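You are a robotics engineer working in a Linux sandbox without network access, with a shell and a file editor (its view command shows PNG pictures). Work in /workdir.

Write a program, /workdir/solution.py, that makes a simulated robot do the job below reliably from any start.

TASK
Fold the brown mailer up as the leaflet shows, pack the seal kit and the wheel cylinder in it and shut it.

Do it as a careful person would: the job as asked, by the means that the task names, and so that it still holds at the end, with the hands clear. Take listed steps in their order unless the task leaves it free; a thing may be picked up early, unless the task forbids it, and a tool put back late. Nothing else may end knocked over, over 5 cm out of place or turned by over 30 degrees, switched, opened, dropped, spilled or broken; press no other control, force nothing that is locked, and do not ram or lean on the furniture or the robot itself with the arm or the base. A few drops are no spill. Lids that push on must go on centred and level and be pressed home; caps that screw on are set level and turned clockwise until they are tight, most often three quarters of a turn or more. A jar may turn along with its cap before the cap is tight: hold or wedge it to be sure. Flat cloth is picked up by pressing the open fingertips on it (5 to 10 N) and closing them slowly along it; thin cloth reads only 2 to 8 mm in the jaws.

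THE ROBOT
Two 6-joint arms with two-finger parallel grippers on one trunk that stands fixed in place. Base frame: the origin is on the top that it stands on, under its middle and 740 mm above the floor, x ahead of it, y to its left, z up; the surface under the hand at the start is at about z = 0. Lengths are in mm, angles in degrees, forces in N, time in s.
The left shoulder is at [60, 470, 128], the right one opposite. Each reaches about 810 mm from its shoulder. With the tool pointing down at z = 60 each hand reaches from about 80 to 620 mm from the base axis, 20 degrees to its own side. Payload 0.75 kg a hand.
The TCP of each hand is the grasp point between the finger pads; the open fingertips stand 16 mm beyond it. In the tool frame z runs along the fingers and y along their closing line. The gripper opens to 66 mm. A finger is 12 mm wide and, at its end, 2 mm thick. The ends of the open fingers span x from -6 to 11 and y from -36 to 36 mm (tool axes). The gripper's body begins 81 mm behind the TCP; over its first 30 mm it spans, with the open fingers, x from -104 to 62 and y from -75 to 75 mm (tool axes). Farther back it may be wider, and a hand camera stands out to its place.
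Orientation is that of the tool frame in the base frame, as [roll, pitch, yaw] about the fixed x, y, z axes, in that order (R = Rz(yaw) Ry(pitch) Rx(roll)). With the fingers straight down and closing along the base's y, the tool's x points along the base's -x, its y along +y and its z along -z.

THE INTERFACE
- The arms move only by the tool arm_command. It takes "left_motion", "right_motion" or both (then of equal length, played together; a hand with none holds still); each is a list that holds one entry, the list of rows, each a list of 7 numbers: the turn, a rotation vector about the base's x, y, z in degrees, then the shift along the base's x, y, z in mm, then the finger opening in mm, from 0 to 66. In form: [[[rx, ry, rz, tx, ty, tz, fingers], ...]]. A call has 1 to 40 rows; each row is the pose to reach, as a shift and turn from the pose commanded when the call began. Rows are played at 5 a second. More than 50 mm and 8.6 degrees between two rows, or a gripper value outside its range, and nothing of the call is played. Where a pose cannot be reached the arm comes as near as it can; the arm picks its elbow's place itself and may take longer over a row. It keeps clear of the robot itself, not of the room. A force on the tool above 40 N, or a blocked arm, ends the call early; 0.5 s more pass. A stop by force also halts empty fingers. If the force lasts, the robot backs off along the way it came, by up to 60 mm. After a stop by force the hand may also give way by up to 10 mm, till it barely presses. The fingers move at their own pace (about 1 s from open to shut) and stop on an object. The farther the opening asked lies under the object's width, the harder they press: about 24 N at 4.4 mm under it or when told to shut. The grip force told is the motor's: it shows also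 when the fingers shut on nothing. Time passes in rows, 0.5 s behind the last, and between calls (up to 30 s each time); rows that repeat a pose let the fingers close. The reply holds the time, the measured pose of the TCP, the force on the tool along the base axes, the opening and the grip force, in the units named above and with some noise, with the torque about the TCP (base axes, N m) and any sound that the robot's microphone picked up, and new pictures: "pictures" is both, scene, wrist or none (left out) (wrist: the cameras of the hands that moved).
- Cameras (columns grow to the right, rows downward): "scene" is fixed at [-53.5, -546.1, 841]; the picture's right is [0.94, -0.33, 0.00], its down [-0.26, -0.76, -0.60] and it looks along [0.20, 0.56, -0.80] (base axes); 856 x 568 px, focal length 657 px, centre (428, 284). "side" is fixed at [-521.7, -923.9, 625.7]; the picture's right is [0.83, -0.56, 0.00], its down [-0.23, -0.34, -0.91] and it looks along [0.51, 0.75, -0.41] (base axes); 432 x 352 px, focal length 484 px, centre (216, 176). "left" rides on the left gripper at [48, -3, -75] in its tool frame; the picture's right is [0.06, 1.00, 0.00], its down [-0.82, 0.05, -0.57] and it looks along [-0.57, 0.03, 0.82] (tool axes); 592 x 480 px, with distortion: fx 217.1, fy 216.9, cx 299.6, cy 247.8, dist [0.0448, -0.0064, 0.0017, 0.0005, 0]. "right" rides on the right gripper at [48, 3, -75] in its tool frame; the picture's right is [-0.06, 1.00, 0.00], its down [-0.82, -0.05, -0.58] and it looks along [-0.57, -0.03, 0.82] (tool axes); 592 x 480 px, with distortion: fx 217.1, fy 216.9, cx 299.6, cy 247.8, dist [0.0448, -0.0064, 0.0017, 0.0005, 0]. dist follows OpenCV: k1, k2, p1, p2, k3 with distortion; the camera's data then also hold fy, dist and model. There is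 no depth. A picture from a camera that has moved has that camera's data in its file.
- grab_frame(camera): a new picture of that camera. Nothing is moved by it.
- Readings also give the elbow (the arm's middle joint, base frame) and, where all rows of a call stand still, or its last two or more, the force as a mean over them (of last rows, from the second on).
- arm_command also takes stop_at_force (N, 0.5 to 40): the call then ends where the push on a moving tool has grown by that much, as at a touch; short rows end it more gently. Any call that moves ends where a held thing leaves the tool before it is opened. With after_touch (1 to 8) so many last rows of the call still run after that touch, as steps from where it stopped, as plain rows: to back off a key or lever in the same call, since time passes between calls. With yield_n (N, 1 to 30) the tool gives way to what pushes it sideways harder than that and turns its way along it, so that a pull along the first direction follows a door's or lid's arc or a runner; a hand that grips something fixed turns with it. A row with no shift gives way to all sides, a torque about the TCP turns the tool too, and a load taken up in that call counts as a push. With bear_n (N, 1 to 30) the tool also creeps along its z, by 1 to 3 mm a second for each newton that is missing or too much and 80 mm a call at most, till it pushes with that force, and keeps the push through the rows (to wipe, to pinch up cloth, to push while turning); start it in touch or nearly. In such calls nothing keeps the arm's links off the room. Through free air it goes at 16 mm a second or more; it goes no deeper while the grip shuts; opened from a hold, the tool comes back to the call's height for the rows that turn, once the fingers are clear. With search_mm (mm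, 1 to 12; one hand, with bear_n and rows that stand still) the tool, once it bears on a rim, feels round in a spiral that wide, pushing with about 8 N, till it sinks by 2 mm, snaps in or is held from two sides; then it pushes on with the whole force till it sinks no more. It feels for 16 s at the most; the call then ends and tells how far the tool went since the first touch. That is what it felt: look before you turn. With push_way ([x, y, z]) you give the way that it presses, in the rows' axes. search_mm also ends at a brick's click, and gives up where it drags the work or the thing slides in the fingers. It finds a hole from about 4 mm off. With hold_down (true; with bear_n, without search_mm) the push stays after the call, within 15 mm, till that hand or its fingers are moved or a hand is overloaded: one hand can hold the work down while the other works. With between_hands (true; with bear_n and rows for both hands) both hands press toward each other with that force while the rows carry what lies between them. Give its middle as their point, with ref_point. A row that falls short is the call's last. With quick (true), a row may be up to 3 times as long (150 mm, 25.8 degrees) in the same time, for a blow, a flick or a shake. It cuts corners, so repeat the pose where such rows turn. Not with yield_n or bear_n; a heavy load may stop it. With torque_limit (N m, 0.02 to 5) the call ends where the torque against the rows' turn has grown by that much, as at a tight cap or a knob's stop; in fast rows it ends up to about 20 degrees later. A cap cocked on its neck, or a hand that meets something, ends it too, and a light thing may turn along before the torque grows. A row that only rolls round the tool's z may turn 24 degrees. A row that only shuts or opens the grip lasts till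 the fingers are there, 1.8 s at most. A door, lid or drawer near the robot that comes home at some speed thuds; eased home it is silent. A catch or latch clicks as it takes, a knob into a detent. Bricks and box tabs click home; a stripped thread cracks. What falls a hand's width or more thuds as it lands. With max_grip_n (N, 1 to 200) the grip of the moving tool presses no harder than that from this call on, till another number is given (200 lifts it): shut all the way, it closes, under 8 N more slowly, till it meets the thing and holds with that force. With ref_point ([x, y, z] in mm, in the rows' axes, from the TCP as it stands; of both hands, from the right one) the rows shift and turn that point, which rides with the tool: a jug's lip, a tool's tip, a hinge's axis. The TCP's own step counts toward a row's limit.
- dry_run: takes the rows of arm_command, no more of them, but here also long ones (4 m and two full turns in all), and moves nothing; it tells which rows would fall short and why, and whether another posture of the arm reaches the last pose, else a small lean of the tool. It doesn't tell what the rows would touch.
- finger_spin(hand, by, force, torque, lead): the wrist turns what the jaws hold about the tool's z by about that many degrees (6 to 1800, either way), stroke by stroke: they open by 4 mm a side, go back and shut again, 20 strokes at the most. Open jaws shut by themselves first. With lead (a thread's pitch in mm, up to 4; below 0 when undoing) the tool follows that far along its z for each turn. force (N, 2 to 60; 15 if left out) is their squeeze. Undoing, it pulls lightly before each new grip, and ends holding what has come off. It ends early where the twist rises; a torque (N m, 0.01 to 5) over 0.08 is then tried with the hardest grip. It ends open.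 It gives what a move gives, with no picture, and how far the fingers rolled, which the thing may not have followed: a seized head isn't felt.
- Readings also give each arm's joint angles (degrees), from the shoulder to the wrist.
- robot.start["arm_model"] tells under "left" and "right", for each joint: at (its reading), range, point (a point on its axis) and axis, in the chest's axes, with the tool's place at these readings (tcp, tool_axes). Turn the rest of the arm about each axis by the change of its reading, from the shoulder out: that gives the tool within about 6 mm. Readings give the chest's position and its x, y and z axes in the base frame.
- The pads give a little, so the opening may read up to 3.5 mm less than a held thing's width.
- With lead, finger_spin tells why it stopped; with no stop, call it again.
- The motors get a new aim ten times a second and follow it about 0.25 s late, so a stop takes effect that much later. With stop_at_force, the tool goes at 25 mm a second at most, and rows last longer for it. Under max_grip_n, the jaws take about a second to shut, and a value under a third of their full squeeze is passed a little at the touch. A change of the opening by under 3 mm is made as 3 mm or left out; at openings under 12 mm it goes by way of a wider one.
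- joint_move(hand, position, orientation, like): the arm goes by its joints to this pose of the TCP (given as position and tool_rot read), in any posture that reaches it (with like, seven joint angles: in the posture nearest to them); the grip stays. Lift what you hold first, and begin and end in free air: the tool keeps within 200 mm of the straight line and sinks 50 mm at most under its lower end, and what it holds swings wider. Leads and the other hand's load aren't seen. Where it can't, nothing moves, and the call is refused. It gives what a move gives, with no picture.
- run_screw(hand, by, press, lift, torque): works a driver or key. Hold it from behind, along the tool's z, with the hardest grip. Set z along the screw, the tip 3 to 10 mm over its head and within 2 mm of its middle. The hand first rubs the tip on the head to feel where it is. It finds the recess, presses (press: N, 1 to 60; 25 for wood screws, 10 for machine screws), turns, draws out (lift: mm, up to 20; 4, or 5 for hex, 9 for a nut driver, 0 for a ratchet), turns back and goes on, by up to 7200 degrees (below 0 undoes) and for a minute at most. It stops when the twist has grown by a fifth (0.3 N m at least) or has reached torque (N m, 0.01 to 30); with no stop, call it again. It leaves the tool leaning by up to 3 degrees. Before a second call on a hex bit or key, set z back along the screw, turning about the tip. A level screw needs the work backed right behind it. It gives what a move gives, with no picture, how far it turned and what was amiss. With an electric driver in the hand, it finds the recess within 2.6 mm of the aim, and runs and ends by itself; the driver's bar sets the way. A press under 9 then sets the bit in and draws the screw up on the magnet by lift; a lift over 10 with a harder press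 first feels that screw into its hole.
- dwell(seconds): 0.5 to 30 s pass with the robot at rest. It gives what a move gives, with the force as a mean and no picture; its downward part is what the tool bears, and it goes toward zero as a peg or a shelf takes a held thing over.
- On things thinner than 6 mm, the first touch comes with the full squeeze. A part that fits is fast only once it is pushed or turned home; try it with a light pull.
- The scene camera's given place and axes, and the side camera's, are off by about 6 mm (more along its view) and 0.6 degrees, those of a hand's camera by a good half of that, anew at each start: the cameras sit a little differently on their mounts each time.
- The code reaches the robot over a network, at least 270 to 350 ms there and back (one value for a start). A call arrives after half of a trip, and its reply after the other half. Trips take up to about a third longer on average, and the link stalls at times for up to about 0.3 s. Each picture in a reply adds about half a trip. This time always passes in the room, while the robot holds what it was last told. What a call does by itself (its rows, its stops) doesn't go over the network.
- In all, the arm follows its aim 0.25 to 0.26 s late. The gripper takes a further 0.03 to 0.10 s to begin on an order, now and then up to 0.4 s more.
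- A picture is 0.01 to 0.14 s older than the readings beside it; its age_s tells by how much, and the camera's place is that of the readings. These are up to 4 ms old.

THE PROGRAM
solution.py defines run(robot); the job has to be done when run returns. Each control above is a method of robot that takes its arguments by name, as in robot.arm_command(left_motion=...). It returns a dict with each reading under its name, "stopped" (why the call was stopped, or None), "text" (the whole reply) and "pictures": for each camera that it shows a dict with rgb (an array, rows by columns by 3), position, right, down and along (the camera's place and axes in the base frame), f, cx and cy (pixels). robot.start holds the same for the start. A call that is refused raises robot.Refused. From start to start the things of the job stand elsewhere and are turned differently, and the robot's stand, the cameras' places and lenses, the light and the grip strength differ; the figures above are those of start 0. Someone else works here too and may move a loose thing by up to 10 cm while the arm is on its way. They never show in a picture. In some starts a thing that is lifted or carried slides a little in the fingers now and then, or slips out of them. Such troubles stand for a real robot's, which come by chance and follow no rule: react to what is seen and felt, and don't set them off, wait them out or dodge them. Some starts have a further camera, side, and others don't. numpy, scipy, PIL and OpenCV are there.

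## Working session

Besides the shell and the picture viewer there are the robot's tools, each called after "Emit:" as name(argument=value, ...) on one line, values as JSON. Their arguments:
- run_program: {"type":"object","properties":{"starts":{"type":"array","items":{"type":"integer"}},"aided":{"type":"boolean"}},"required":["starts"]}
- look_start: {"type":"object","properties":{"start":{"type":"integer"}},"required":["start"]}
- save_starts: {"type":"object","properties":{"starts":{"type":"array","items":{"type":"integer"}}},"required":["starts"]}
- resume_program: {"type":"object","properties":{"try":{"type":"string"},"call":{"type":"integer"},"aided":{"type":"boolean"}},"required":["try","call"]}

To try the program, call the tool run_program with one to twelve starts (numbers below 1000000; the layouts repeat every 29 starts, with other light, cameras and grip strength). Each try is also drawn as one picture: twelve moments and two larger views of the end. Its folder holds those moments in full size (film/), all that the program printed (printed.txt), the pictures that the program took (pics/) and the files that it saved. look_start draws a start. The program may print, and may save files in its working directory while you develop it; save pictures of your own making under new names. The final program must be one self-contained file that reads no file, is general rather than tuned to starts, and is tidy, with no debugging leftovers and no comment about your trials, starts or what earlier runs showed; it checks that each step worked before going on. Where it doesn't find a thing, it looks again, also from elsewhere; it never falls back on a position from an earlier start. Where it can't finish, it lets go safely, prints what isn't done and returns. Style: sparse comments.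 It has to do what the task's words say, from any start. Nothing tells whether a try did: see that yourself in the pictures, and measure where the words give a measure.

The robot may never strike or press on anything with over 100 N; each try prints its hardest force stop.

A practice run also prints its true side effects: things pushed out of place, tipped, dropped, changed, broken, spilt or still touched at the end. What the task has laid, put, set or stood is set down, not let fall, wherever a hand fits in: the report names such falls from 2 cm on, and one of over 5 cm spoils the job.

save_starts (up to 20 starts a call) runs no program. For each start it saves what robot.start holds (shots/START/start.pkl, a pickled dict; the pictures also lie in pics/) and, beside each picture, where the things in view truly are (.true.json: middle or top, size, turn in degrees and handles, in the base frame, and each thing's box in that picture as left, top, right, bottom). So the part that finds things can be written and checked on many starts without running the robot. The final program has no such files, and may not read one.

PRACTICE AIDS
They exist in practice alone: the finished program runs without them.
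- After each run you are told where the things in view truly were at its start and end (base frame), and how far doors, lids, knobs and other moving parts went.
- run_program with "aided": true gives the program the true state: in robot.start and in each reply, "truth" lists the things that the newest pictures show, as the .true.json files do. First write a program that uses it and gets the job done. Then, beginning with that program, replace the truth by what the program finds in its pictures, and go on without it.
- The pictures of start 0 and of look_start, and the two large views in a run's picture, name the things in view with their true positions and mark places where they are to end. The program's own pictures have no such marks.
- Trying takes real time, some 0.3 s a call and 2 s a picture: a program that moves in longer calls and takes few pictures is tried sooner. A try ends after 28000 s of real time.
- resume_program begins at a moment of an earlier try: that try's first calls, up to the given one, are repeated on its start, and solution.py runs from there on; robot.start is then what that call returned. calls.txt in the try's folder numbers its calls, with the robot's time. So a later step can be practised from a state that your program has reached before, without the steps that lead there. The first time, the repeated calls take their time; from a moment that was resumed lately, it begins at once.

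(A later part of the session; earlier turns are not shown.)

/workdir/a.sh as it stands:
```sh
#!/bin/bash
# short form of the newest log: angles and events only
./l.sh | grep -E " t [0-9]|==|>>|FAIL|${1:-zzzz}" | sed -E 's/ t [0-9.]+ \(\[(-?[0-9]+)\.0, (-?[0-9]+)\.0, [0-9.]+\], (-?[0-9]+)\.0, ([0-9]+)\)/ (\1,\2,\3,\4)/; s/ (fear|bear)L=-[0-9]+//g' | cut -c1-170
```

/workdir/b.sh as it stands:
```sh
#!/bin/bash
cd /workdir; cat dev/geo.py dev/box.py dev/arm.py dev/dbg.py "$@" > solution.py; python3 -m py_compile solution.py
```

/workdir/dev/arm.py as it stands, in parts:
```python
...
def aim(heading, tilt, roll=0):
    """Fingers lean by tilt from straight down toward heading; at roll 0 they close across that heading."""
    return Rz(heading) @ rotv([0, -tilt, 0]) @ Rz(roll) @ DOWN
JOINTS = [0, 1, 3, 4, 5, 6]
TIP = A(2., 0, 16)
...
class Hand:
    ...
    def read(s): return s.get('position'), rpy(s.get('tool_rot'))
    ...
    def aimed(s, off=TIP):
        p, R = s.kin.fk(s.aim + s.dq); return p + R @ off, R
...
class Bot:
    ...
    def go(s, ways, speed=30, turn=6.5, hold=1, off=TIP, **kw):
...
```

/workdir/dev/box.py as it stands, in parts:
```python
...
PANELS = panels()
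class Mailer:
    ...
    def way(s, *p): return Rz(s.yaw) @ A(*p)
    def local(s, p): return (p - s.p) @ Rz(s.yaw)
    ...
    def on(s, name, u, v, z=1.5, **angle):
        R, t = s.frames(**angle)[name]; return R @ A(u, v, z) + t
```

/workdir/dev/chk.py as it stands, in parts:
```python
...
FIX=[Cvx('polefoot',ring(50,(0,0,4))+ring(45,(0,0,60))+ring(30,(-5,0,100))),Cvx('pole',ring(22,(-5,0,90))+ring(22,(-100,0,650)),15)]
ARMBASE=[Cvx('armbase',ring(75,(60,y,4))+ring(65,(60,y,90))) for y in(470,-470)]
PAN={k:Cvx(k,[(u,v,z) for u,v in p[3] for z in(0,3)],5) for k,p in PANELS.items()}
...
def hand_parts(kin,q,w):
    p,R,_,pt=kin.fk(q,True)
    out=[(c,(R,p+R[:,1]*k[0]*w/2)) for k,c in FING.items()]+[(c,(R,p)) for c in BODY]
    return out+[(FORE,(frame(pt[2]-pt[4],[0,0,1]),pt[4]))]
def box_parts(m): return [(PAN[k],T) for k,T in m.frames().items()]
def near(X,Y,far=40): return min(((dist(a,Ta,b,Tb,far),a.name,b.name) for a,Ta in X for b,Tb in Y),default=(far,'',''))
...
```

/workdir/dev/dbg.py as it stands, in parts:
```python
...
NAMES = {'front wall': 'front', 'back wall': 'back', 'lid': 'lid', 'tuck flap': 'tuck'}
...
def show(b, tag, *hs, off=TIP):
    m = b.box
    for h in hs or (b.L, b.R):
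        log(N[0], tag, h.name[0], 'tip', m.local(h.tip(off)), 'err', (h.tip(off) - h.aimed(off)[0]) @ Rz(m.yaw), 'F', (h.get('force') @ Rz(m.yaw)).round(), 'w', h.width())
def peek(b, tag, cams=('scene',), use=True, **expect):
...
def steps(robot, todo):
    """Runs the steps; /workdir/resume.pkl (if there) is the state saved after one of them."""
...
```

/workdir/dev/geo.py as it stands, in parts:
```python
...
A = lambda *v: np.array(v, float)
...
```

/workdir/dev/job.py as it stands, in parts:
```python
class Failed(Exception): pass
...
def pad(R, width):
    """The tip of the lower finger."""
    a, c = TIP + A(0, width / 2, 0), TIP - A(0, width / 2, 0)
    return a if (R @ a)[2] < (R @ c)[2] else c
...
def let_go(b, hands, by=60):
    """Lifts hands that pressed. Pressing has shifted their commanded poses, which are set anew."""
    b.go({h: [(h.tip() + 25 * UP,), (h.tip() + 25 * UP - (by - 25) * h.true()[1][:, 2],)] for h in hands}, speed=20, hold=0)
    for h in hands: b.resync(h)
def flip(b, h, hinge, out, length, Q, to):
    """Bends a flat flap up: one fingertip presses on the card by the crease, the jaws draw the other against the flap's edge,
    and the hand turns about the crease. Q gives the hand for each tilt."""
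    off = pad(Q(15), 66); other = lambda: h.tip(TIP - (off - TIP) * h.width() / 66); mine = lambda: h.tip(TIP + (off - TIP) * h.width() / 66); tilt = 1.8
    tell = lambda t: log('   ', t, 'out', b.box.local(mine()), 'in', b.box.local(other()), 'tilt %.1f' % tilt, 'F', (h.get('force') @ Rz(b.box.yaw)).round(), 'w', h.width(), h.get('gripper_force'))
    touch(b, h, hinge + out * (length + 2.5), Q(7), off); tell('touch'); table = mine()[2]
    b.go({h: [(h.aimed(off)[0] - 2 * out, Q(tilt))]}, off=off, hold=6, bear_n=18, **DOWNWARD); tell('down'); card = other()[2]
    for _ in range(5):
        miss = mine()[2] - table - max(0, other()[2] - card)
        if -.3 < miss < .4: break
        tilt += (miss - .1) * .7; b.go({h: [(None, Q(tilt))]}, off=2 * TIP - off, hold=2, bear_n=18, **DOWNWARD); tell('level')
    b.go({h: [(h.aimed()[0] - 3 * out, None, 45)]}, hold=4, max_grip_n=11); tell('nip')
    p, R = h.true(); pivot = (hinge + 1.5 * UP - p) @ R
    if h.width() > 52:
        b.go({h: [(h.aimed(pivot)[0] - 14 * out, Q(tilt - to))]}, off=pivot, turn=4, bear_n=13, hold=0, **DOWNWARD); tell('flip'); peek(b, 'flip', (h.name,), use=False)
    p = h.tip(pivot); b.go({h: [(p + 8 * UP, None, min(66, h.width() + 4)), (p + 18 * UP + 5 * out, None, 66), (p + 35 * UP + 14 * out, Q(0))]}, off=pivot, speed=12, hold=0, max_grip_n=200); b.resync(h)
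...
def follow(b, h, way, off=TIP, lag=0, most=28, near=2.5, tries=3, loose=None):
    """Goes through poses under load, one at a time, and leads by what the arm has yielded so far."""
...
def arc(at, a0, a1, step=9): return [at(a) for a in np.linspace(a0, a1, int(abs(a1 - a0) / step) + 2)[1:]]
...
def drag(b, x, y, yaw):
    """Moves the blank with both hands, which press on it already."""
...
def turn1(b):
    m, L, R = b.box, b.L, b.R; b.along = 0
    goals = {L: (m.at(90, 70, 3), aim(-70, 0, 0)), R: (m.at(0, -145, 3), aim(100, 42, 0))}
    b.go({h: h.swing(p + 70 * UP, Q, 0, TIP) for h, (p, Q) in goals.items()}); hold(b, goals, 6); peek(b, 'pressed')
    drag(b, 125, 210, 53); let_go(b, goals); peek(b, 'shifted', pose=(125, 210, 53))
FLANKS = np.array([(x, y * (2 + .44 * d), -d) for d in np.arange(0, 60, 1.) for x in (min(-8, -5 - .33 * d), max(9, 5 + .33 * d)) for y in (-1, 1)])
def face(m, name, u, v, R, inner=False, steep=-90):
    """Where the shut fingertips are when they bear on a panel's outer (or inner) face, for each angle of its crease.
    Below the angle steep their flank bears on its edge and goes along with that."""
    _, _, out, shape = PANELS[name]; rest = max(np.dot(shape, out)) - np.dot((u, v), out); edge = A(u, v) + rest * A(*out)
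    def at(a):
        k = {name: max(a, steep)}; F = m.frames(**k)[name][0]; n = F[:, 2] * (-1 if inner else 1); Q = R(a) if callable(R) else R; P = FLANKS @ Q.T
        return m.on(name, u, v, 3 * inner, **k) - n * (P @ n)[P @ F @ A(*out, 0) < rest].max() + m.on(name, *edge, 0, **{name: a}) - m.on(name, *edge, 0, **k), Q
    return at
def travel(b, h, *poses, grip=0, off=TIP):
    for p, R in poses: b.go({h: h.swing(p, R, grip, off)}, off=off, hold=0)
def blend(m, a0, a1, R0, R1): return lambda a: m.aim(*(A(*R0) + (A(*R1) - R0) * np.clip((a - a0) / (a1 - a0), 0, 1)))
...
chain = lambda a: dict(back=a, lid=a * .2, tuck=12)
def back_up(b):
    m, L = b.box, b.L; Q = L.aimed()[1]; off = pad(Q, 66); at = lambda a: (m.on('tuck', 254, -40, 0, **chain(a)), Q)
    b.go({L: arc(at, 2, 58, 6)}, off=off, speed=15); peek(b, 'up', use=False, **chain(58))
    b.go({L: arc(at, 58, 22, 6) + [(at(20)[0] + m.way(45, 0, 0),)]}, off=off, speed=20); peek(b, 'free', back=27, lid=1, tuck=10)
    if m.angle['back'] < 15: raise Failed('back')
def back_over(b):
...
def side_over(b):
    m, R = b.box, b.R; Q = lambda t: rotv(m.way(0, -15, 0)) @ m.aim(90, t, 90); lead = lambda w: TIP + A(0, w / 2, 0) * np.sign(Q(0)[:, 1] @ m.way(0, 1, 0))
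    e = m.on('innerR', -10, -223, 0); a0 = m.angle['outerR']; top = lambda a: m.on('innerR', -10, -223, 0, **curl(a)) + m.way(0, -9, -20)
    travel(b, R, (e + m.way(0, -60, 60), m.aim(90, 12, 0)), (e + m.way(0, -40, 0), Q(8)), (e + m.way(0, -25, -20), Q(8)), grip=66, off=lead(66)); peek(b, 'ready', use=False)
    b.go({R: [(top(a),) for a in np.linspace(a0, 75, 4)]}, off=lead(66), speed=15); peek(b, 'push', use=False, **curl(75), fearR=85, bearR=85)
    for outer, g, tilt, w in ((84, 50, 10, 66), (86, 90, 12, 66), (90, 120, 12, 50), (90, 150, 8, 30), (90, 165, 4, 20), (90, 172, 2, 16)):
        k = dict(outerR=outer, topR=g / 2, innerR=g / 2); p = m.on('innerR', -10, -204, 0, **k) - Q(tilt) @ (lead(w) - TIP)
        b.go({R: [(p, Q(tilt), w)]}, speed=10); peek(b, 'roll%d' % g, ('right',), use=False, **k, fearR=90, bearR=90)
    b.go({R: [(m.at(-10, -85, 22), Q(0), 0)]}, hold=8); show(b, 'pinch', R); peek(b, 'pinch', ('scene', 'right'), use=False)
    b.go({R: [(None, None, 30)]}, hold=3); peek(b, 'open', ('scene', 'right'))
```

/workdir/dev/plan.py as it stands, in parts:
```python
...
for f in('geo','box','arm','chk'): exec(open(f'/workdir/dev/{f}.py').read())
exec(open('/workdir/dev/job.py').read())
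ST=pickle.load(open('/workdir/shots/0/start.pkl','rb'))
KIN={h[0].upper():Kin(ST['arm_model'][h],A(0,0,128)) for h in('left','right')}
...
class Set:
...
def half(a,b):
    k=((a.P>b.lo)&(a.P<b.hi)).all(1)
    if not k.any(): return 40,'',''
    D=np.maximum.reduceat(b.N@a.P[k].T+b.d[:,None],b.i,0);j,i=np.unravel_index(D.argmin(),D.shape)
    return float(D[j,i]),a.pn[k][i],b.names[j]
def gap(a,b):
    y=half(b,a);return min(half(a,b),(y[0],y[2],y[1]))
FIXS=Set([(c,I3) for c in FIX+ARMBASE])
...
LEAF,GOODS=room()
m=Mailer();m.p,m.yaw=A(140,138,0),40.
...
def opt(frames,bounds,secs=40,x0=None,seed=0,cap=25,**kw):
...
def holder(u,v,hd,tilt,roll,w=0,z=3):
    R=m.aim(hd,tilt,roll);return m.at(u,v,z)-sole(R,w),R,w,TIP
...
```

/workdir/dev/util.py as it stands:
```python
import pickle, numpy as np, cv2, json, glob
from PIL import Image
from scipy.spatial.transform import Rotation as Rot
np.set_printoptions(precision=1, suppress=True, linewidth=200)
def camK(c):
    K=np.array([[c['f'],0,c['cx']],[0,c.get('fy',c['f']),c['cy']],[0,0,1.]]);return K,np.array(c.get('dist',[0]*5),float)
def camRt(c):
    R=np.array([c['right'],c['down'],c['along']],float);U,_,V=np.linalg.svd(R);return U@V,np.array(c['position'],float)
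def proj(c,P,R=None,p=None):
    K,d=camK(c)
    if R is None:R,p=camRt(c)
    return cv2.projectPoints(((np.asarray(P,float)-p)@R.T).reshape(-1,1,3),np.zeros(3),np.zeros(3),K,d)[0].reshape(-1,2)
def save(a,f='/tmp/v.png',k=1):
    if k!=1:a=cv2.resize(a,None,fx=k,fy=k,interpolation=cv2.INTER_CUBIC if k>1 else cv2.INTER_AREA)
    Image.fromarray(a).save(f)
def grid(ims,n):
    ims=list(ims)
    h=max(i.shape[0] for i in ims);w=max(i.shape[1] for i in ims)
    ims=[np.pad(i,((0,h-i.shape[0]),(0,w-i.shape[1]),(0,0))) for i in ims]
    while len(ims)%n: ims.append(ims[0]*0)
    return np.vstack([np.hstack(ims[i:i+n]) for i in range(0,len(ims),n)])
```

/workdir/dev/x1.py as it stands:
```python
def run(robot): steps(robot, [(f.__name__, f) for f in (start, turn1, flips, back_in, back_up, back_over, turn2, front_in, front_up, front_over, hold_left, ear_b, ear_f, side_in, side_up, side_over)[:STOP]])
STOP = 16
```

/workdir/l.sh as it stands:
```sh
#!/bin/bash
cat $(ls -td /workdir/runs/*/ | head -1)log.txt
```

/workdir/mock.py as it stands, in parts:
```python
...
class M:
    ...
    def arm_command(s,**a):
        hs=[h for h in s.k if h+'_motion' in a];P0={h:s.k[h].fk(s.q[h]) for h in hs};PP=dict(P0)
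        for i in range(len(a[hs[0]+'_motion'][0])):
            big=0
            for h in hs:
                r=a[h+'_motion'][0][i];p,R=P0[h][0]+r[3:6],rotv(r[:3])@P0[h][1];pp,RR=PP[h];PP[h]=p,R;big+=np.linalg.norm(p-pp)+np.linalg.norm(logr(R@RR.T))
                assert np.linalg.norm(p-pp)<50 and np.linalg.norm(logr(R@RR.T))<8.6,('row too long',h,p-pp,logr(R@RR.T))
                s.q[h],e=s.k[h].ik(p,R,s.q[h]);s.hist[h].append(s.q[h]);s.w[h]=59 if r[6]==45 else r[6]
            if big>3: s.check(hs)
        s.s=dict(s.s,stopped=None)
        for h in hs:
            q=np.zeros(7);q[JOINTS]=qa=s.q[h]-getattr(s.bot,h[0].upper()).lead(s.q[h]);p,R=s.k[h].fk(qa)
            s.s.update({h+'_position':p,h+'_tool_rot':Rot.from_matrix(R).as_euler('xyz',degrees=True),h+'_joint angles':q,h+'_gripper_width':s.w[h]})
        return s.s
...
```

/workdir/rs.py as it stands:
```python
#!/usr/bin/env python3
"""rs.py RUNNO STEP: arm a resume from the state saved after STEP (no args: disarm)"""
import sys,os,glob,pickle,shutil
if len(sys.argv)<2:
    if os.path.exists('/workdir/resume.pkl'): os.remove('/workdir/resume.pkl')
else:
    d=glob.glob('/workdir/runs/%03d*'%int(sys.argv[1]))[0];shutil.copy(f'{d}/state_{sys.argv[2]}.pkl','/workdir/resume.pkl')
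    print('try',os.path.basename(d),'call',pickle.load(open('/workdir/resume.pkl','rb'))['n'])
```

```bash
cd /workdir; cat /tmp/o6.py; ./v.py w=500 n=3 up_scene failed_scene failed_left
```

```text
exec(open('/workdir/dev/plan.py').read())
def F(x,y,yaw,hd,tilt,roll,v,hd2,roll1):
  m.p,m.yaw=A(x,y,0),yaw;m.angle.update(dict.fromkeys(PANELS,0.))
  Rr=holder(5,-146,hd,tilt,roll);out=[];r1=90 if roll1>0 else -90
  for t,u in((15,295),(40,285)):
    Q=m.aim(180,t,r1);out.append(({},dict(L=(m.at(u,v,1),Q,66,pad(Q,66)),R=Rr)))
  out.append((chain(60),dict(L=(m.on('tuck',254,v,0,**chain(60)),Q,66,pad(Q,66)))))
  Q=m.aim(180,45,180);k=dict(back=27,lid=3);out.append((k,dict(L=(m.on('tuck',274.2,v,0,**k)+m.way(25,0,-28),Q,0,TIP))))
  for a in(66,135,170):
    p,Q=face(m,'back',104,-60,m.aim(hd2,45,180))(a);out.append((dict(back=a),dict(L=(p,Q,0,TIP),R=Rr)))
  return out
_s=score
def score(k,angles,poses,**kw):
  o=_s(k,angles,poses,**kw)
  if k in(0,3,6):
    B=Set(box_parts(m));o['bleaf']=(half(B,LEAF)[0]+10,'','')
    if k==6: o['bpole']=(gap(Set([x for x in box_parts(m) if x[0].name in('lid','tuck','wingL','wingR')]),FIXS)[0]+12,'','')
    if k==0: o['bgoods']=(half(B,GOODS)[0]+10,'','')
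  return o
x=opt(F,dict(x=(100,220),y=(110,220),yaw=(30,75),hd=(20,110),tilt=(25,50),roll=(-45,45),v=(-50,-10),hd2=(170,200),roll1=(-1,1)),150,seed=int(sys.argv[1]),skip=('base','outerR','topR'),x0=[150,175,58,70,45,0,-40,180,-1])
view(F,x,az=(-60,),ks=[1,3,4,6])
```

View /tmp/v.png

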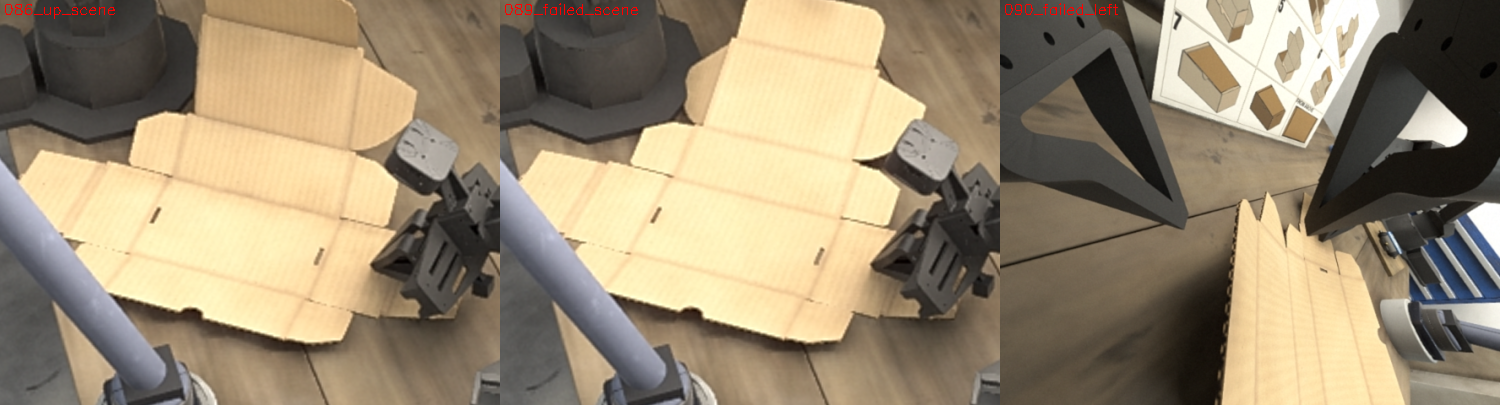

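```bash
cd /workdir
sed -i 's/ring(75,(60,y,4))+ring(65,(60,y,90))/ring(105,(60,y,4))+ring(65,(60,y,90))/' dev/chk.py
cat > /tmp/o6.py <<'E'
exec(open('/workdir/dev/plan.py').read())
def F(x,y,yaw,hd,tilt,v,hd2):
  m.p,m.yaw=A(x,y,0),yaw;m.angle.update(dict.fromkeys(PANELS,0.))
  Rr=holder(-8,-141,hd,tilt,0);out=[];r1=90
  for t,u in((5,280),(38,283)):
    Q=m.aim(180,t,r1);out.append(({},dict(L=(m.at(u,v,1),Q,66,pad(Q,66)),R=Rr)))
  out.append((chain(55),dict(L=(m.on('tuck',254,v,0,**chain(55)),Q,66,pad(Q,66)))))
  Q=m.aim(180,45,180);k=dict(back=22,lid=5,tuck=12);out.append((k,dict(L=(m.on('tuck',274.2,v,0,**k)+m.way(25,0,-28),Q,0,TIP))))
  for a,t in((66,48),(135,42),(170,32)):
    p,Q=face(m,'back',104,-64,m.aim(hd2,t,180))(a);out.append((dict(back=a),dict(L=(p,Q,0,TIP),R=Rr)))
  Q=m.aim(0,5,-90);out.append(({},dict(L=(m.at(-120,-38,1),Q,66,pad(Q,66)))))
  return out
_s=score
def score(k,angles,poses,**kw):
  o=_s(k,angles,poses,**kw)
  if k in(0,3,6):
    B=Set(box_parts(m));o['bleaf']=(half(B,LEAF)[0]+10,'','')
    if k==6: o['bpole']=(gap(Set([x for x in box_parts(m) if x[0].name in('lid','tuck','wingL','wingR')]),FIXS)[0]+12,'','')
    if k==0: o['bgoods']=(half(B,GOODS)[0]+10,'','');o['bwing']=(m.local(A(60,470,0))[1]-133-100,'','')
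  return o
x=opt(F,dict(x=(100,220),y=(110,220),yaw=(30,70),hd=(50,110),tilt=(30,50),v=(-52,-10),hd2=(170,200)),100,seed=int(sys.argv[1]),skip=('base','outerR','topR'),x0=[140,185,48,85,45,-40,180])
E
export OMP_NUM_THREADS=1; python3 /tmp/o6.py 1 & python3 /tmp/o6.py 2; wait
```

```text
-7 x=140 y=164 yaw=54 hd=81 tilt=39 v=-10 hd2=185 | 4Lbox:-7(cam/lid) 7Lfix:11(rail/polefoot) 0bwing:12(/) 1Lleaf:12(block/leaflet) 6bpole:13(/) 0bleaf:16(/)
-7 x=145 y=165 yaw=56 hd=74 tilt=43 v=-10 hd2=173 | 4Lbox:-7(cam/tuck) 0bwing:9(/) 0bleaf:11(/) 3bleaf:11(/) 6bleaf:11(/) 1Lleaf:12(block/leaflet)
-7 x=140 y=166 yaw=53 hd=78 tilt=40 v=-11 hd2=185 | 4Lbox:-7(cam/lid) 1Lleaf:9(block/leaflet) 7Lfix:11(finger/polefoot) 6bpole:14(/) 0bwing:15(/) 0bleaf:17(/)
-7 x=134 y=165 yaw=53 hd=82 tilt=31 v=-10 hd2=185 | 4Lbox:-7(cam/lid) 7Lfix:7(finger/polefoot) 5Rbox:9(rail/wingR) 6bpole:10(/) 0bwing:10(/) 6hh:10(rail/rail)
```

```bash
cd /workdir; python3 - <<'E'
s=open('dev/job.py').read()
s=s.replace("drag(b, 125, 210, 53); let_go(b, goals); peek(b, 'shifted', pose=(125, 210, 53))","drag(b, 148, 166, 53); let_go(b, goals); peek(b, 'shifted', pose=(144, 168, 53))")
s=s.replace("b.go({h: [(h.aimed()[0] - 3 * out, None, 45)]}, hold=4, max_grip_n=11)","b.go({h: [(None, None, 45)]}, hold=4, max_grip_n=12)").replace("- 14 * out, Q(tilt - to)","- 11 * out, Q(tilt - to)")
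s=s.replace("-40","-22").replace("m.way(0, -22, 0), Q(8)","m.way(0, -40, 0), Q(8)").replace("if m.angle['back'] < 15","if m.angle['back'] < 10")
open('dev/job.py','w').write(s)
E
grep -n "\-22" dev/job.py | cut -c1-170; ./b.sh dev/job.py dev/x1.py; ./rs.py;  OWN=1 ./mock.py 0 | sed -n '1,32p;$p' | grep -v "^[a-z0-9]* $"
```

```text
75:    raise_edge(b, b.L, 'tuck', A(216.1, -22), 180, 58.1, 90)
120:def back_in(b): hold_outer(b, -8); scoop(b, b.L, 'tuck', (274.2, -22), 180, 90)
123:    m, L = b.box, b.L; Q = L.aimed()[1]; off = pad(Q, 66); at = lambda a: (m.on('tuck', 254, -22, 0, **chain(a)), Q)
128:    m, L = b.box, b.L; Q = m.aim(180, 48, 180); edge = m.on('tuck', 274.2, -22, 0); top = lambda a: m.on('tuck', 274.2, -22, 0, **chain(a)) + m.way(-2, 0, -28)
157:def side_in(b): scoop(b, b.R, 'innerR', (-6, -223), 90, -90)
165:    e = m.on('innerR', -10, -223, 0); a0 = m.angle['outerR']; top = lambda a: m.on('innerR', -10, -223, 0, **curl(a)) + m.way(0, -9, -20)
pressed rwp:12(/)
flip lbox:-2(finger/outerR)
before lway:0(tip/innerR)
flip lfix:14(rail/polefoot)
let lfix:25(rail/polefoot)
before lway:12(tip/front)
flip lbox:-3(finger/lid)
up lway:10(tip/tuck)
up lway:-1(tip/tuck)
down lbox:4(cam/lid)
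deep hh:23(rail/rail)
up lfix:12(block/polefoot)
free lfix:19(block/pole)
ready lfix:18(block/polefoot) llow:10(block/table)
free hh:22(rail/block)
held lbox:-3(finger/fearL)
ready rway:8(block/innerR) rwp:7(/) rlow:11(block/table) lbox:-3(finger/fearL) rbox:-3(block/innerR)
over rwp:11(/) lbox:-3(finger/fearL)
right [  42.   -2.   53.  -76.   17. -149.] [ 74.  49. 115.  73.  87.  46.] maxstep [ 3.  7.  9. 12.  5. 10.]
```

Emit:
run_program(starts=[0], aided=true)

```text
start 0: the program ran to its end; ended at 172 s after 98 calls; force stops 1, the hardest at 40 N; side effects: parcel back is still touched; picture: runs/053_start0/film.png
truly, at the start (base frame, mm): brown mailer middle [159.0, 145.0, 2.0], turned -79.0 degrees; seal kit middle [77.0, -302.0, 20.0], turned 164.0 degrees; brown mailer inside top [163.0, 146.0, 3.0], turned -79.0 degrees; wheel cylinder middle [104.0, -210.0, 25.0], turned 164.0 degrees; brown mailer right lid wing middle [341.0, 77.0, 2.0], turned to 0.0 degrees (shut 90.0, open 0.0); brown mailer right back ear middle [260.0, 55.0, 2.0], turned to 0.0 degrees (shut 90.0, open 0.0); brown mailer lid middle [322.0, 176.0, 2.0], turned to -0.0 degrees (shut 90.0, open 0.0); brown mailer tuck flap middle [399.0, 191.0, 2.0], turned to -0.0 degrees (shut 90.0, open 0.0); brown mailer back wall middle [241.0, 161.0, 2.0], turned to -0.0 degrees (shut 90.0, open 0.0); blue shorts middle [345.0, -374.0, 33.0], its own corners (two of the hem, then the upper outer ends) [[337.0, -426.0, 1.0], [454.0, -421.0, 1.0], [468.0, -313.0, 3.0], [319.0, -286.0, 3.0]], the middle of its top edge [424.0, -358.0, 1.0], 18% lying open; box leaflet middle [577.0, 127.0, 133.0], turned -96.0 degrees; brown mailer right outer wall middle [182.0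, 26.0, 2.0], turned to -0.0 degrees (shut 90.0, open 0.0); brown mailer right wall top middle [188.0, -9.0, 2.0], turned to -0.0 degrees (shut 90.0, open 0.0); brown mailer right inner wall middle [195.0, -43.0, 2.0], turned to -0.0 degrees (shut 90.0, open 0.0); brown mailer left lid wing middle [303.0, 275.0, 2.0], turned to 0.0 degrees (shut 90.0, open 0.0); brown mailer left back ear middle [220.0, 266.0, 2.0], turned to 0.0 degrees (shut 90.0, open 0.0)
truly, at the end (base frame, mm): brown mailer middle [146.0, 121.0, 2.0], turned -38.0 degrees; seal kit middle [77.0, -302.0, 20.0], turned 164.0 degrees; brown mailer inside top [149.0, 125.0, 3.0], turned -38.0 degrees; wheel cylinder middle [104.0, -210.0, 25.0], turned 164.0 degrees; brown mailer right outer wall middle [241.0, 47.0, 2.0], turned to 0.0 degrees (shut 90.0, open 0.0); brown mailer right wall top middle [269.0, 24.0, 2.0], turned to 0.7 degrees (shut 90.0, open 0.0); brown mailer right back ear middle [248.0, 80.0, 26.0], turned to -22.4 degrees (shut 90.0, open 0.0); brown mailer right inner wall middle [296.0, 3.0, 9.0], turned to 11.9 degrees (shut 90.0, open 0.0); brown mailer right lid wing middle [199.0, 25.0, 66.0], turned to 0.2 degrees (shut 90.0, open 0.0); brown mailer back wall middle [161.0, 141.0, 20.0], turned to 145.4 degrees (shut 90.0, open 0.0); brown mailer right front ear middle [180.0, -10.0, 7.0], turned to 0.0 degrees (shut 90.0, open 0.0); brown mailer lid middle [119.0, 87.0, 66.0], turned to 1.2 degrees (shut 90.0, open 0.0); brown mailer front wall middle [95.0, 56.0, 7.0], turned to 9.8 degrees (shut 90.0, open 0.0); brown mailer tuck flap middle [76.0, 33.0, 102.0], turned to 15.6 degrees (shut 90.0, open 0.0); brown mailer left back ear middle [82.0, 211.0, 26.0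], turned to -22.4 degrees (shut 90.0, open 0.0); brown mailer left lid wing middle [40.0, 150.0, 66.0], turned to 0.1 degrees (shut 90.0, open 0.0)
truly, parts that move: brown mailer right lid wing turns from 90 (shut) to 0 (open) degrees: 0 at the start, 0 to 0.3 on the way, 0.2 at the end; brown mailer right back ear turns from 90 (shut) to 0 (open) degrees: 0 at the start, -25.1 to 0.4 on the way, -22.4 at the end; brown mailer lid turns from 90 (shut) to 0 (open) degrees: -0 at the start, -0 to 12 on the way, 1.2 at the end; brown mailer tuck flap turns from 90 (shut) to 0 (open) degrees: -0 at the start, -0 to 35.8 on the way, 15.6 at the end; brown mailer back wall turns from 90 (shut) to 0 (open) degrees: -0 at the start, -0.7 to 145.9 on the way, 145.4 at the end; brown mailer right outer wall turns from 90 (shut) to 0 (open) degrees: -0 at the start, -0.1 to 0.2 on the way, 0 at the end; brown mailer right wall top turns from 90 (shut) to 0 (open) degrees: -0 at the start, -1.3 to 1.3 on the way, 0.7 at the end; brown mailer right inner wall turns from 90 (shut) to 0 (open) degrees: -0 at the start, -0 to 36.3 on the way, 11.9 at the end
```

```bash
cd /workdir; ./a.sh "nip |hold|lack|pinch r" | sed -E 's/ (innerR=1[0-9]|tuck=1[0-9])//g' | head -120
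```

```text
== start
1 start (159,145,11,0) 
== turn1
  hold l [-0.7  0.1  0.7] F [ 1.3 -0.9 11. ] [0.17, 0.12, 0.01]
  hold r [ 1.   2.3 -0.9] F [ 1.2 -0.3  9.7] [-0.01, 0.25, 0.28]
7 pressed (159,145,11,0) 
9 moved (142,160,47,0) 
11 moved (147,165,53,0) 
15 shifted (147,163,53,0) 
== flips
18 before (147,163,53,0) 
    nip out [ -32.  -226.5    1. ] in [ -31.7 -166.3    3.6] tilt 4.3 F [ 5. 11. 25.] w 60.2 11.0
29 flip (145,158,54,0) innerR=36
32 let (151,150,54,0)
34 before (151,150,54,0)
    nip out [-120.2  -42.4    1.5] in [-56.8 -41.5   4.1] tilt 3.6 F [ 9. 12. 26.] w 63.5 11.2
43 >> stopped in row 9 (left hand): the held thing left the tool; the commanded pose is now the measured one
44 flip (150,148,53,0) front=9
47 let (153,139,51,0) front=10
49 before (153,139,51,0)
    nip out [274.1 -27.7   0.5] in [211.8 -27.    2.8] tilt 2.2 F [ 1. 11. 27.] w 62.4 11.4
59 flip (151,130,51,0) tuck=36
62 let (147,126,50,0)
== back_in
  hold r [ 5.3  5.2 -1.6] F [-5.  -7.5 19.8] [-0.09, 0.25, 0.32]
68 held (147,128,50,0) front=10
== back_up
76 up (147,128,51,0) front=10 back=56 lid=12 tuck=20
78 free (147,128,51,0) front=10 back=23
== back_over
81 up (147,128,51,0) front=10 back=64 lid=9
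83 down (147,128,51,0) front=10 back=63 lid=6
95 >> stopped in row 2 (left hand): the force on the tool passed its limit at 40 N (the readings are from after the stop); the commanded pose is now the measured one
FAILED stop
98 failed (146,121,52,0) front=10 back=145 bearR=-23
```

```bash
cd /workdir; ./v.py w=600 n=3 failed_scene failed_left failed_right; python3 - <<'E'
import pickle,glob,numpy as np
for f in sorted(glob.glob('/workdir/runs/053_start0/*failed_scene.pkl')):
    r,last=pickle.load(open(f,'rb'));print({k:v for k,v in last.items() if 'force' in k or 'position' in k})
E
tail -20 runs/053_start0/calls.txt | cut -c1-200
```

```text
{'left_position': [219.7, 94.0, 48.9], 'left_force': [4.5, -3.0, 3.7], 'left_gripper_force': 1.2, 'right_position': [252.2, 38.9, 22.5], 'right_force': [-2.8, -3.7, -0.1], 'right_gripper_force': 17.8, 'chest position': [-0.0, -0.2, 128.0]}
79 147.7 s arm_command
80 151.9 s arm_command
81 152.3 s grab_frame
82 156.1 s arm_command
83 156.4 s grab_frame
84 157.6 s arm_command
85 158.9 s arm_command
86 160.1 s arm_command
87 161.2 s arm_command
88 162.3 s arm_command
89 163.6 s arm_command
90 164.6 s arm_command
91 165.8 s arm_command
92 166.9 s arm_command
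93 167.9 s arm_command
94 169.2 s arm_command
95 170.4 s arm_command
96 170.8 s grab_frame
97 171.3 s grab_frame
98 171.8 s grab_frame
```

View /tmp/v.png

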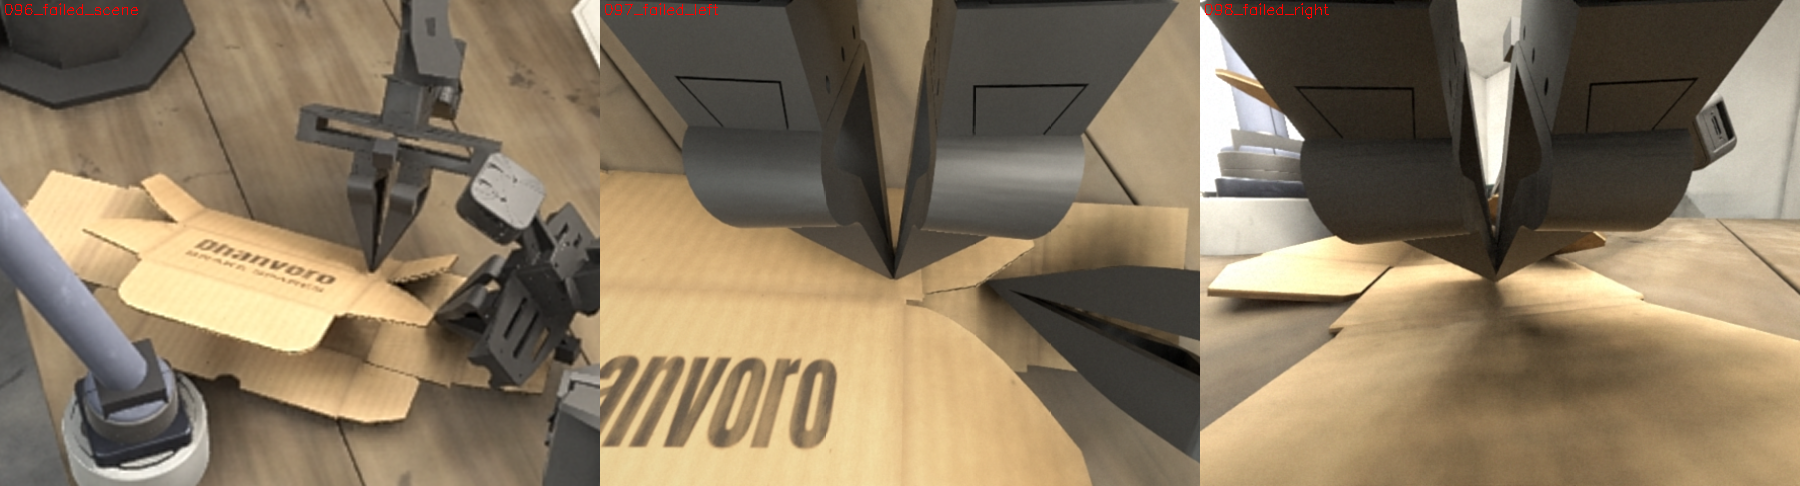

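```bash
cd /workdir; grep -h -o -E "[a-zA-Z]+=1[3-9][0-9]" runs/0*/log.txt | sort | uniq -c | sort -t= -k2 -n | tail -20; grep -n -B6 -A1 -E "(front|back)=14[0-9]" runs/044*/log.txt runs/045*/log.txt | cut -c1-220 | head -50
```

```text
      1 front=133
      1 back=135
      1 fearR=136
      2 front=136
      1 back=140
      1 fearR=142
      1 lid=143
      1 bearR=145
      3 back=145
      1 front=148
runs/044_start0/log.txt-38-76 back t 115.0 ([135.0, 132.0, 2.0], 36.0, 0) front=41 fearR=14
runs/044_start0/log.txt-39-79 free t 117.5 ([135.0, 132.0, 2.0], 36.0, 0) front=41 fearR=14
runs/044_start0/log.txt-40-== front_over
runs/044_start0/log.txt-41-80 ready r tip [-117.4  -54.1   16.9] err [-0.5 -2.1 -1.4] F [ -9. -11.   1.] w 0.0
runs/044_start0/log.txt-42-    lack [ 0.8 -1.1 -3.8] lag [ 6.   0.4 -1.2] F [-23. -16.  11.] other [-3.  4. 22.]
runs/044_start0/log.txt-43-    lack [-1.4 -2.5 -1.9] lag [ 6.7 -0.6 -4.4] F [-6. -3. 14.] other [-3.  6. 22.]
runs/044_start0/log.txt:44:96 swing t 140.0 ([137.0, 133.0, 2.0], 37.0, 0) front=148 fearL=-32 fearR=-34
runs/044_start0/log.txt-45-98 free t 143.4 ([137.0, 132.0, 2.0], 37.0, 0) front=82 fearL=-14 fearR=-5
--
runs/044_start0/log.txt-82-167 ready t 266.2 ([131.0, 131.0, 2.0], 39.0, 0) front=82 back=23 lid=9 fearL=-14 fearR=-5
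runs/044_start0/log.txt-83-169 up t 270.8 ([131.0, 131.0, 2.0], 39.0, 0) front=82 back=60 lid=19 tuck=2 fearR=-5
runs/044_start0/log.txt-84-170 down l tip [ 85.5 -67.4  52.2] err [3.6 0.6 6.8] F [ 9.  6. 18.] w 0.0
runs/044_start0/log.txt-85-172 down t 274.9 ([131.0, 131.0, 3.0], 39.0, 1) front=82 back=61 lid=12 fearR=-5
runs/044_start0/log.txt-86-    lack [-3.2  1.2 -6. ] lag [-4.3  1.9 -2.1] F [13.  6. 17.] other [-0.  0. 18.]
runs/044_start0/log.txt-87-    lack [-1.2  1.3 -3.8] lag [-7.   3.  -7.2] F [15.  7. 21.] other [-1. -1. 19.]
runs/044_start0/log.txt:88:184 swing154 t 288.3 ([131.0, 130.0, 2.0], 39.0, 0) front=81 back=145 lid=8 bearL=-18 fearR=-5 bearR=-18
runs/044_start0/log.txt-89-186 free t 291.7 ([130.0, 130.0, 2.0], 39.0, 0) front=78 back=80 lid=7 bearL=-6 fearR=-5 bearR=-6
```

```bash
cd /workdir; cat > /tmp/c.py <<'E'
exec(open('/workdir/dev/plan.py').read())
DQ0 = A(2.0, .4, -.5, -3.3, -.4, .2), A(-.2, 0, .3, -.3, .25, -4.3)
f=sorted(glob.glob('/workdir/runs/%s*/*%s*.pkl'%(sys.argv[1],sys.argv[2])))[0]
r,last=pickle.load(open(f,'rb'))
T={t['name'].replace('brown mailer ',''):t for t in r['truth']};t=T['brown mailer'];m.p,m.yaw=A(*t['centre'][:2],0),t['yaw']+90
src=open('/workdir/dev/dbg.py').read();exec(src[src.index('NAMES ='):src.index('KNOWN')])
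m.angle.update({NAMES[k]:v['now'] for k,v in T.items() if k in NAMES and 'now' in v})
H={h:hand_parts(KIN[h],A(*last[n+'_joint angles'])[JOINTS]+dq,last[n+'_gripper_width']) for h,n,dq in(('L','left',DQ0[0]),('R','right',DQ0[1]))}
print('hh',near(H['L'],H['R']))
for h in H:
    print(h,[ (a.name,)+tuple(np.round(d[0],1) if i==0 else d[2] for i in(0,1)) for a,Ta in H[h] for d in [near([(a,Ta)],box_parts(m))] if d[0]<12], m.local(H[h][1][1][1]+H[h][1][1][0]@TIP))
print('pole',near(box_parts(m),[(c,I3) for c in FIX]))
E
python3 /tmp/c.py 053 failed_scene
```

```text
hh (np.float64(26.380706314224128), 'rail', 'block')
L [('tip', np.float64(-1.0), 'back'), ('tip', np.float64(-1.0), 'back')] [  7.2 -68.2  31. ]
R [('finger', np.float64(8.4), 'outerR'), ('tip', np.float64(1.4), 'outerR'), ('finger', np.float64(8.7), 'outerR'), ('tip', np.float64(1.5), 'outerR'), ('cam', np.float64(9.6), 'innerR')] [   0.4 -126.5    8.2]
pole (np.float64(13.732745528951625), 'tuck', 'polefoot')
```

```bash
cd /workdir
tail -22 runs/044_start0/log.txt | cut -c1-260; echo; tail -14 runs/043_start0/log.txt | cut -c1-260; python3 - <<'E'
import pickle,glob
f=sorted(glob.glob('/workdir/runs/044_start0/*pinch*scene.pkl'))[-1]
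r,last=pickle.load(open(f,'rb'))
for t in r['truth']:
    if 'right' in t['name'] or t['name'] in('brown mailer','brown mailer inside'): print({k:v for k,v in t.items() if k not in('box',)})
E
```

```text
== side_up
245 up r tip [ -7.5 -74.2 106.2] err [-1.5 -3.7 -2.4] F [-15. -10.  -2.] w 65.9
247 up t 394.9 ([131.0, 128.0, 2.0], 39.0, 0) front=66 back=64 fearL=-13 bearL=-6 fearR=89 bearR=89 outerR=89 topR=15 innerR=12
250 free t 399.2 ([131.0, 128.0, 2.0], 39.0, 0) front=66 back=64 fearL=-13 bearL=-6 fearR=62 bearR=61 outerR=42 topR=7 innerR=6
== side_over
255 ready t 409.3 ([131.0, 128.0, 2.0], 39.0, 0) front=66 back=64 lid=7 fearL=-13 bearL=-6 outerR=42 topR=7 innerR=6
258 push t 413.0 ([131.0, 128.0, 2.0], 39.0, 0) front=66 back=63 fearL=-13 bearL=-6 fearR=82 bearR=81 outerR=74 topR=15 innerR=13
259 roll r tip [-13.  -89.1  93.3] err [ 0. -4. -3.] F [-16. -15.  -2.] w 65.6
261 roll50 t 416.0 ([131.0, 128.0, 2.0], 39.0, 0) front=66 back=64 fearL=-13 bearL=-6 fearR=107 bearR=106 outerR=97 topR=21 innerR=16
262 roll r tip [-12.5 -73.8  67.7] err [ 0.5 -2.1  1.8] F [4. 0. 8.] w 65.9
264 roll90 t 418.9 ([131.0, 128.0, 2.0], 39.0, 0) front=66 back=64 fearL=-13 bearL=-6 fearR=103 bearR=102 outerR=95 topR=62 innerR=18
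265 roll r tip [-12.7 -68.3  45.6] err [ 0.3 -0.4  1.6] F [4. 2. 8.] w 50.2
267 roll120 t 421.6 ([131.0, 128.0, 2.0], 39.0, 0) front=66 back=63 fearL=-13 bearL=-6 fearR=90 bearR=90 outerR=89 topR=76 innerR=43
268 roll r tip [-12.8 -75.4  28.3] err [ 0.2 -2.2 -0.6] F [-14. -12.   2.] w 30.5
270 roll150 t 424.5 ([131.0, 128.0, 2.0], 39.0, 0) front=66 back=63 fearL=-13 bearL=-6 fearR=89 bearR=88 outerR=88 topR=75 innerR=78
271 roll r tip [-14.5 -80.7  23.5] err [-1.5 -2.1 -1.1] F [-12.  -9.   0.] w 20.5
273 roll165 t 427.3 ([131.0, 128.0, 2.0], 39.0, 0) front=66 back=63 fearL=-13 bearL=-6 fearR=89 bearR=89 outerR=89 topR=72 innerR=96
274 roll r tip [-14.7 -82.   22.2] err [-1.7 -0.2 -1.1] F [-12.  -9.   0.] w 17.0
276 roll172 t 430.4 ([131.0, 128.0, 2.0], 40.0, 0) front=66 back=63 fearL=-13 bearL=-6 fearR=89 bearR=89 outerR=89 topR=69 innerR=102
277 pinch r tip [-14.9 -85.2  20.9] err [-1.9 -0.2 -1.1] F [-16. -14.   0.] w 8.4
279 pinch t 434.1 ([131.0, 128.0, 2.0], 40.0, 0) front=66 back=64 fearL=-13 bearL=-6 fearR=89 bearR=89 outerR=90 topR=70 innerR=110
282 open t 436.9 ([131.0, 128.0, 2.0], 40.0, 0) front=66 back=64 fearL=-13 bearL=-6 fearR=89 bearR=89 outerR=89 topR=65 innerR=102

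291 bear r tip [ -5.4 -83.6  37. ] err [ 7.6  0.5 15.9] F [ 9.  5. 19.] w 8.4
293 bear t 447.0 ([136.0, 139.0, 2.0], 40.0, 0) front=60 back=60 fearR=90 bearR=90 outerR=90 topR=61 innerR=118
295 open t 450.0 ([136.0, 139.0, 2.0], 40.0, 0) front=60 back=60 fearR=89 bearR=89 outerR=89 topR=55 innerR=111
299 pinch r tip [-11.7 -85.2  29.3] err [ 1.3 -1.2 -6.7] F [12. 11. -0.] w 8.1
300 pinch t 458.1 ([138.0, 138.0, 2.0], 40.0, 0) front=60 back=60 fearR=90 bearR=90 outerR=90 topR=59 innerR=120
301 down r tip [-12.  -84.9  28.9] err [ 1.  -0.9 -2.1] F [10.  7. 15.] w 8.1
302 down t 460.0 ([138.0, 139.0, 2.0], 40.0, 0) front=60 back=60 fearR=90 bearR=90 outerR=90 topR=60 innerR=120
303 down r tip [-11.9 -84.6  28.8] err [ 1.1 -0.6  2.8] F [ 0. -1. 17.] w 8.1
304 down t 461.9 ([138.0, 139.0, 2.0], 40.0, 0) front=60 back=60 fearR=90 bearR=90 outerR=90 topR=60 innerR=119
305 down r tip [-11.  -84.   28.7] err [ 2.  -0.   7.7] F [ 6.  4. 22.] w 8.4
306 down t 463.9 ([138.0, 140.0, 2.0], 40.0, 0) front=60 back=60 fearR=90 bearR=90 outerR=90 topR=61 innerR=119
307 bear r tip [ -7.7 -82.3  24.8] err [5.3 1.7 3.8] F [ 1.  1. 29.] w 8.4
309 bear t 467.0 ([138.0, 142.0, 2.0], 40.0, 0) front=60 back=60 fearR=90 bearR=90 outerR=90 topR=62 innerR=118
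311 open t 470.0 ([138.0, 142.0, 2.0], 40.0, 0) front=60 back=60 fearR=90 bearR=90 outerR=90 topR=58 innerR=117
{'name': 'brown mailer', 'centre': [131.0, 128.0, 2.0], 'size': [176.0, 103.0, 3.0], 'yaw': -50.0, 'tilt': 0, 'foot_top_z': [0.0, 3.0]}
{'name': 'brown mailer inside', 'top': [134.0, 131.0, 3.0], 'size': [132.0, 76.0], 'yaw': -50.0}
{'name': 'brown mailer right inner wall', 'centre': [184.0, 65.0, 37.0], 'handles': [[184.0, 65.0, 13.0]], 'moves': 'turns', 'axis': [-0.77, -0.64, 0.0], 'pivot': [184.0, 65.0, 69.0], 'now': 110.3, 'shut_open': [90.0, 0.0]}
{'name': 'brown mailer right outer wall', 'centre': [188.0, 60.0, 34.0], 'moves': 'turns', 'axis': [-0.77, -0.64, 0.0], 'pivot': [188.0, 60.0, 2.0], 'now': 89.6, 'shut_open': [90.0, 0.0]}
{'name': 'brown mailer right front ear', 'centre': [152.0, 35.0, 39.0], 'handles': [[165.0, 45.0, 43.0]], 'moves': 'turns', 'axis': [-0.32, -0.26, 0.91], 'pivot': [135.0, 21.0, 32.0], 'now': 89.3, 'shut_open': [90.0, 0.0]}
{'name': 'brown mailer right wall top', 'centre': [186.0, 62.0, 68.0], 'moves': 'turns', 'axis': [-0.77, -0.64, 0.0], 'pivot': [188.0, 60.0, 67.0], 'now': 69.7, 'shut_open': [90.0, 0.0]}
{'name': 'brown mailer right back ear', 'centre': [220.0, 91.0, 39.0], 'handles': [[208.0, 81.0, 44.0]], 'moves': 'turns', 'axis': [-0.34, -0.29, -0.89], 'pivot': [237.0, 105.0, 31.0], 'now': 89.3, 'shut_open': [90.0, 0.0]}
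{'name': 'brown mailer right lid wing', 'centre': [270.0, 113.0, 107.0], 'handles': [[288.0, 96.0, 116.0]], 'moves': 'turns', 'axis': [-0.25, -0.21, -0.94], 'pivot': [255.0, 131.0, 105.0], 'now': 0.1, 'shut_open': [90.0, 0.0]}
```

```bash
cd /workdir
cat > dev/x2.py <<'E'
def deep(b):
    m, L = b.box, b.L; Q = m.aim(180, 48, 180); edge = m.on('tuck', 274.2, -22, 0); top = lambda a: m.on('tuck', 274.2, -22, 0, **chain(a)) + m.way(-2, 0, -28)
    travel(b, L, (edge + m.way(25, 0, -28), Q))
    b.go({L: [(edge + m.way(-2, 0, -28),)] + [(top(a),) for a in np.linspace(m.angle['back'] + 3, 62, 5)]}, speed=15); peek(b, 'up', use=False, **chain(62))
    at = lambda a: face(m, 'back', np.interp(a, (95, 135), (104, 124)), -60, blend(m, 110, 170, (180, 48, 180), (180, 32, 180)))(a); b.go({L: [at(66)]}, speed=12); peek(b, 'down', use=False, back=66, lid=8, tuck=10)
    follow(b, L, arc(at, 66, 140), tries=0); peek(b, 'mid', use=False, back=140); show(b, 'mid')
    for f in (18, 22, 25, 28):
        b.go({L: [(None,)]}, hold=8, bear_n=f, push_way=[*map(float, m.way(-.3, 0, -.95))]); peek(b, 'deep%d' % f, use=False, back=150); show(b, 'deep')
    b.go({L: [(at(150)[0],)] + arc(at, 150, 75, 12)}); b.go({L: [(at(75)[0] + m.way(40, 0, 20),)]}); peek(b, 'free', back=92, lid=1)
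def run(robot): steps(robot, [('back_up', None), ('back_over', deep)])
E
./b.sh dev/job.py dev/x2.py; ./rs.py 53 back_up; OWN=1 ./mock.py 0
```

```text
try 053_start0 call 78
up lway:7(tip/tuck)
down lbox:2(cam/lid)
mid 
deep18 
deep22 
deep25 
deep28 
free hh:22(rail/block)
mock ok
left [  1.  -8. 111.  37.  52. -36.] [ 51.  15. 121.  62.  89.  68.] maxstep [3. 3. 2. 3. 3. 5.]
```

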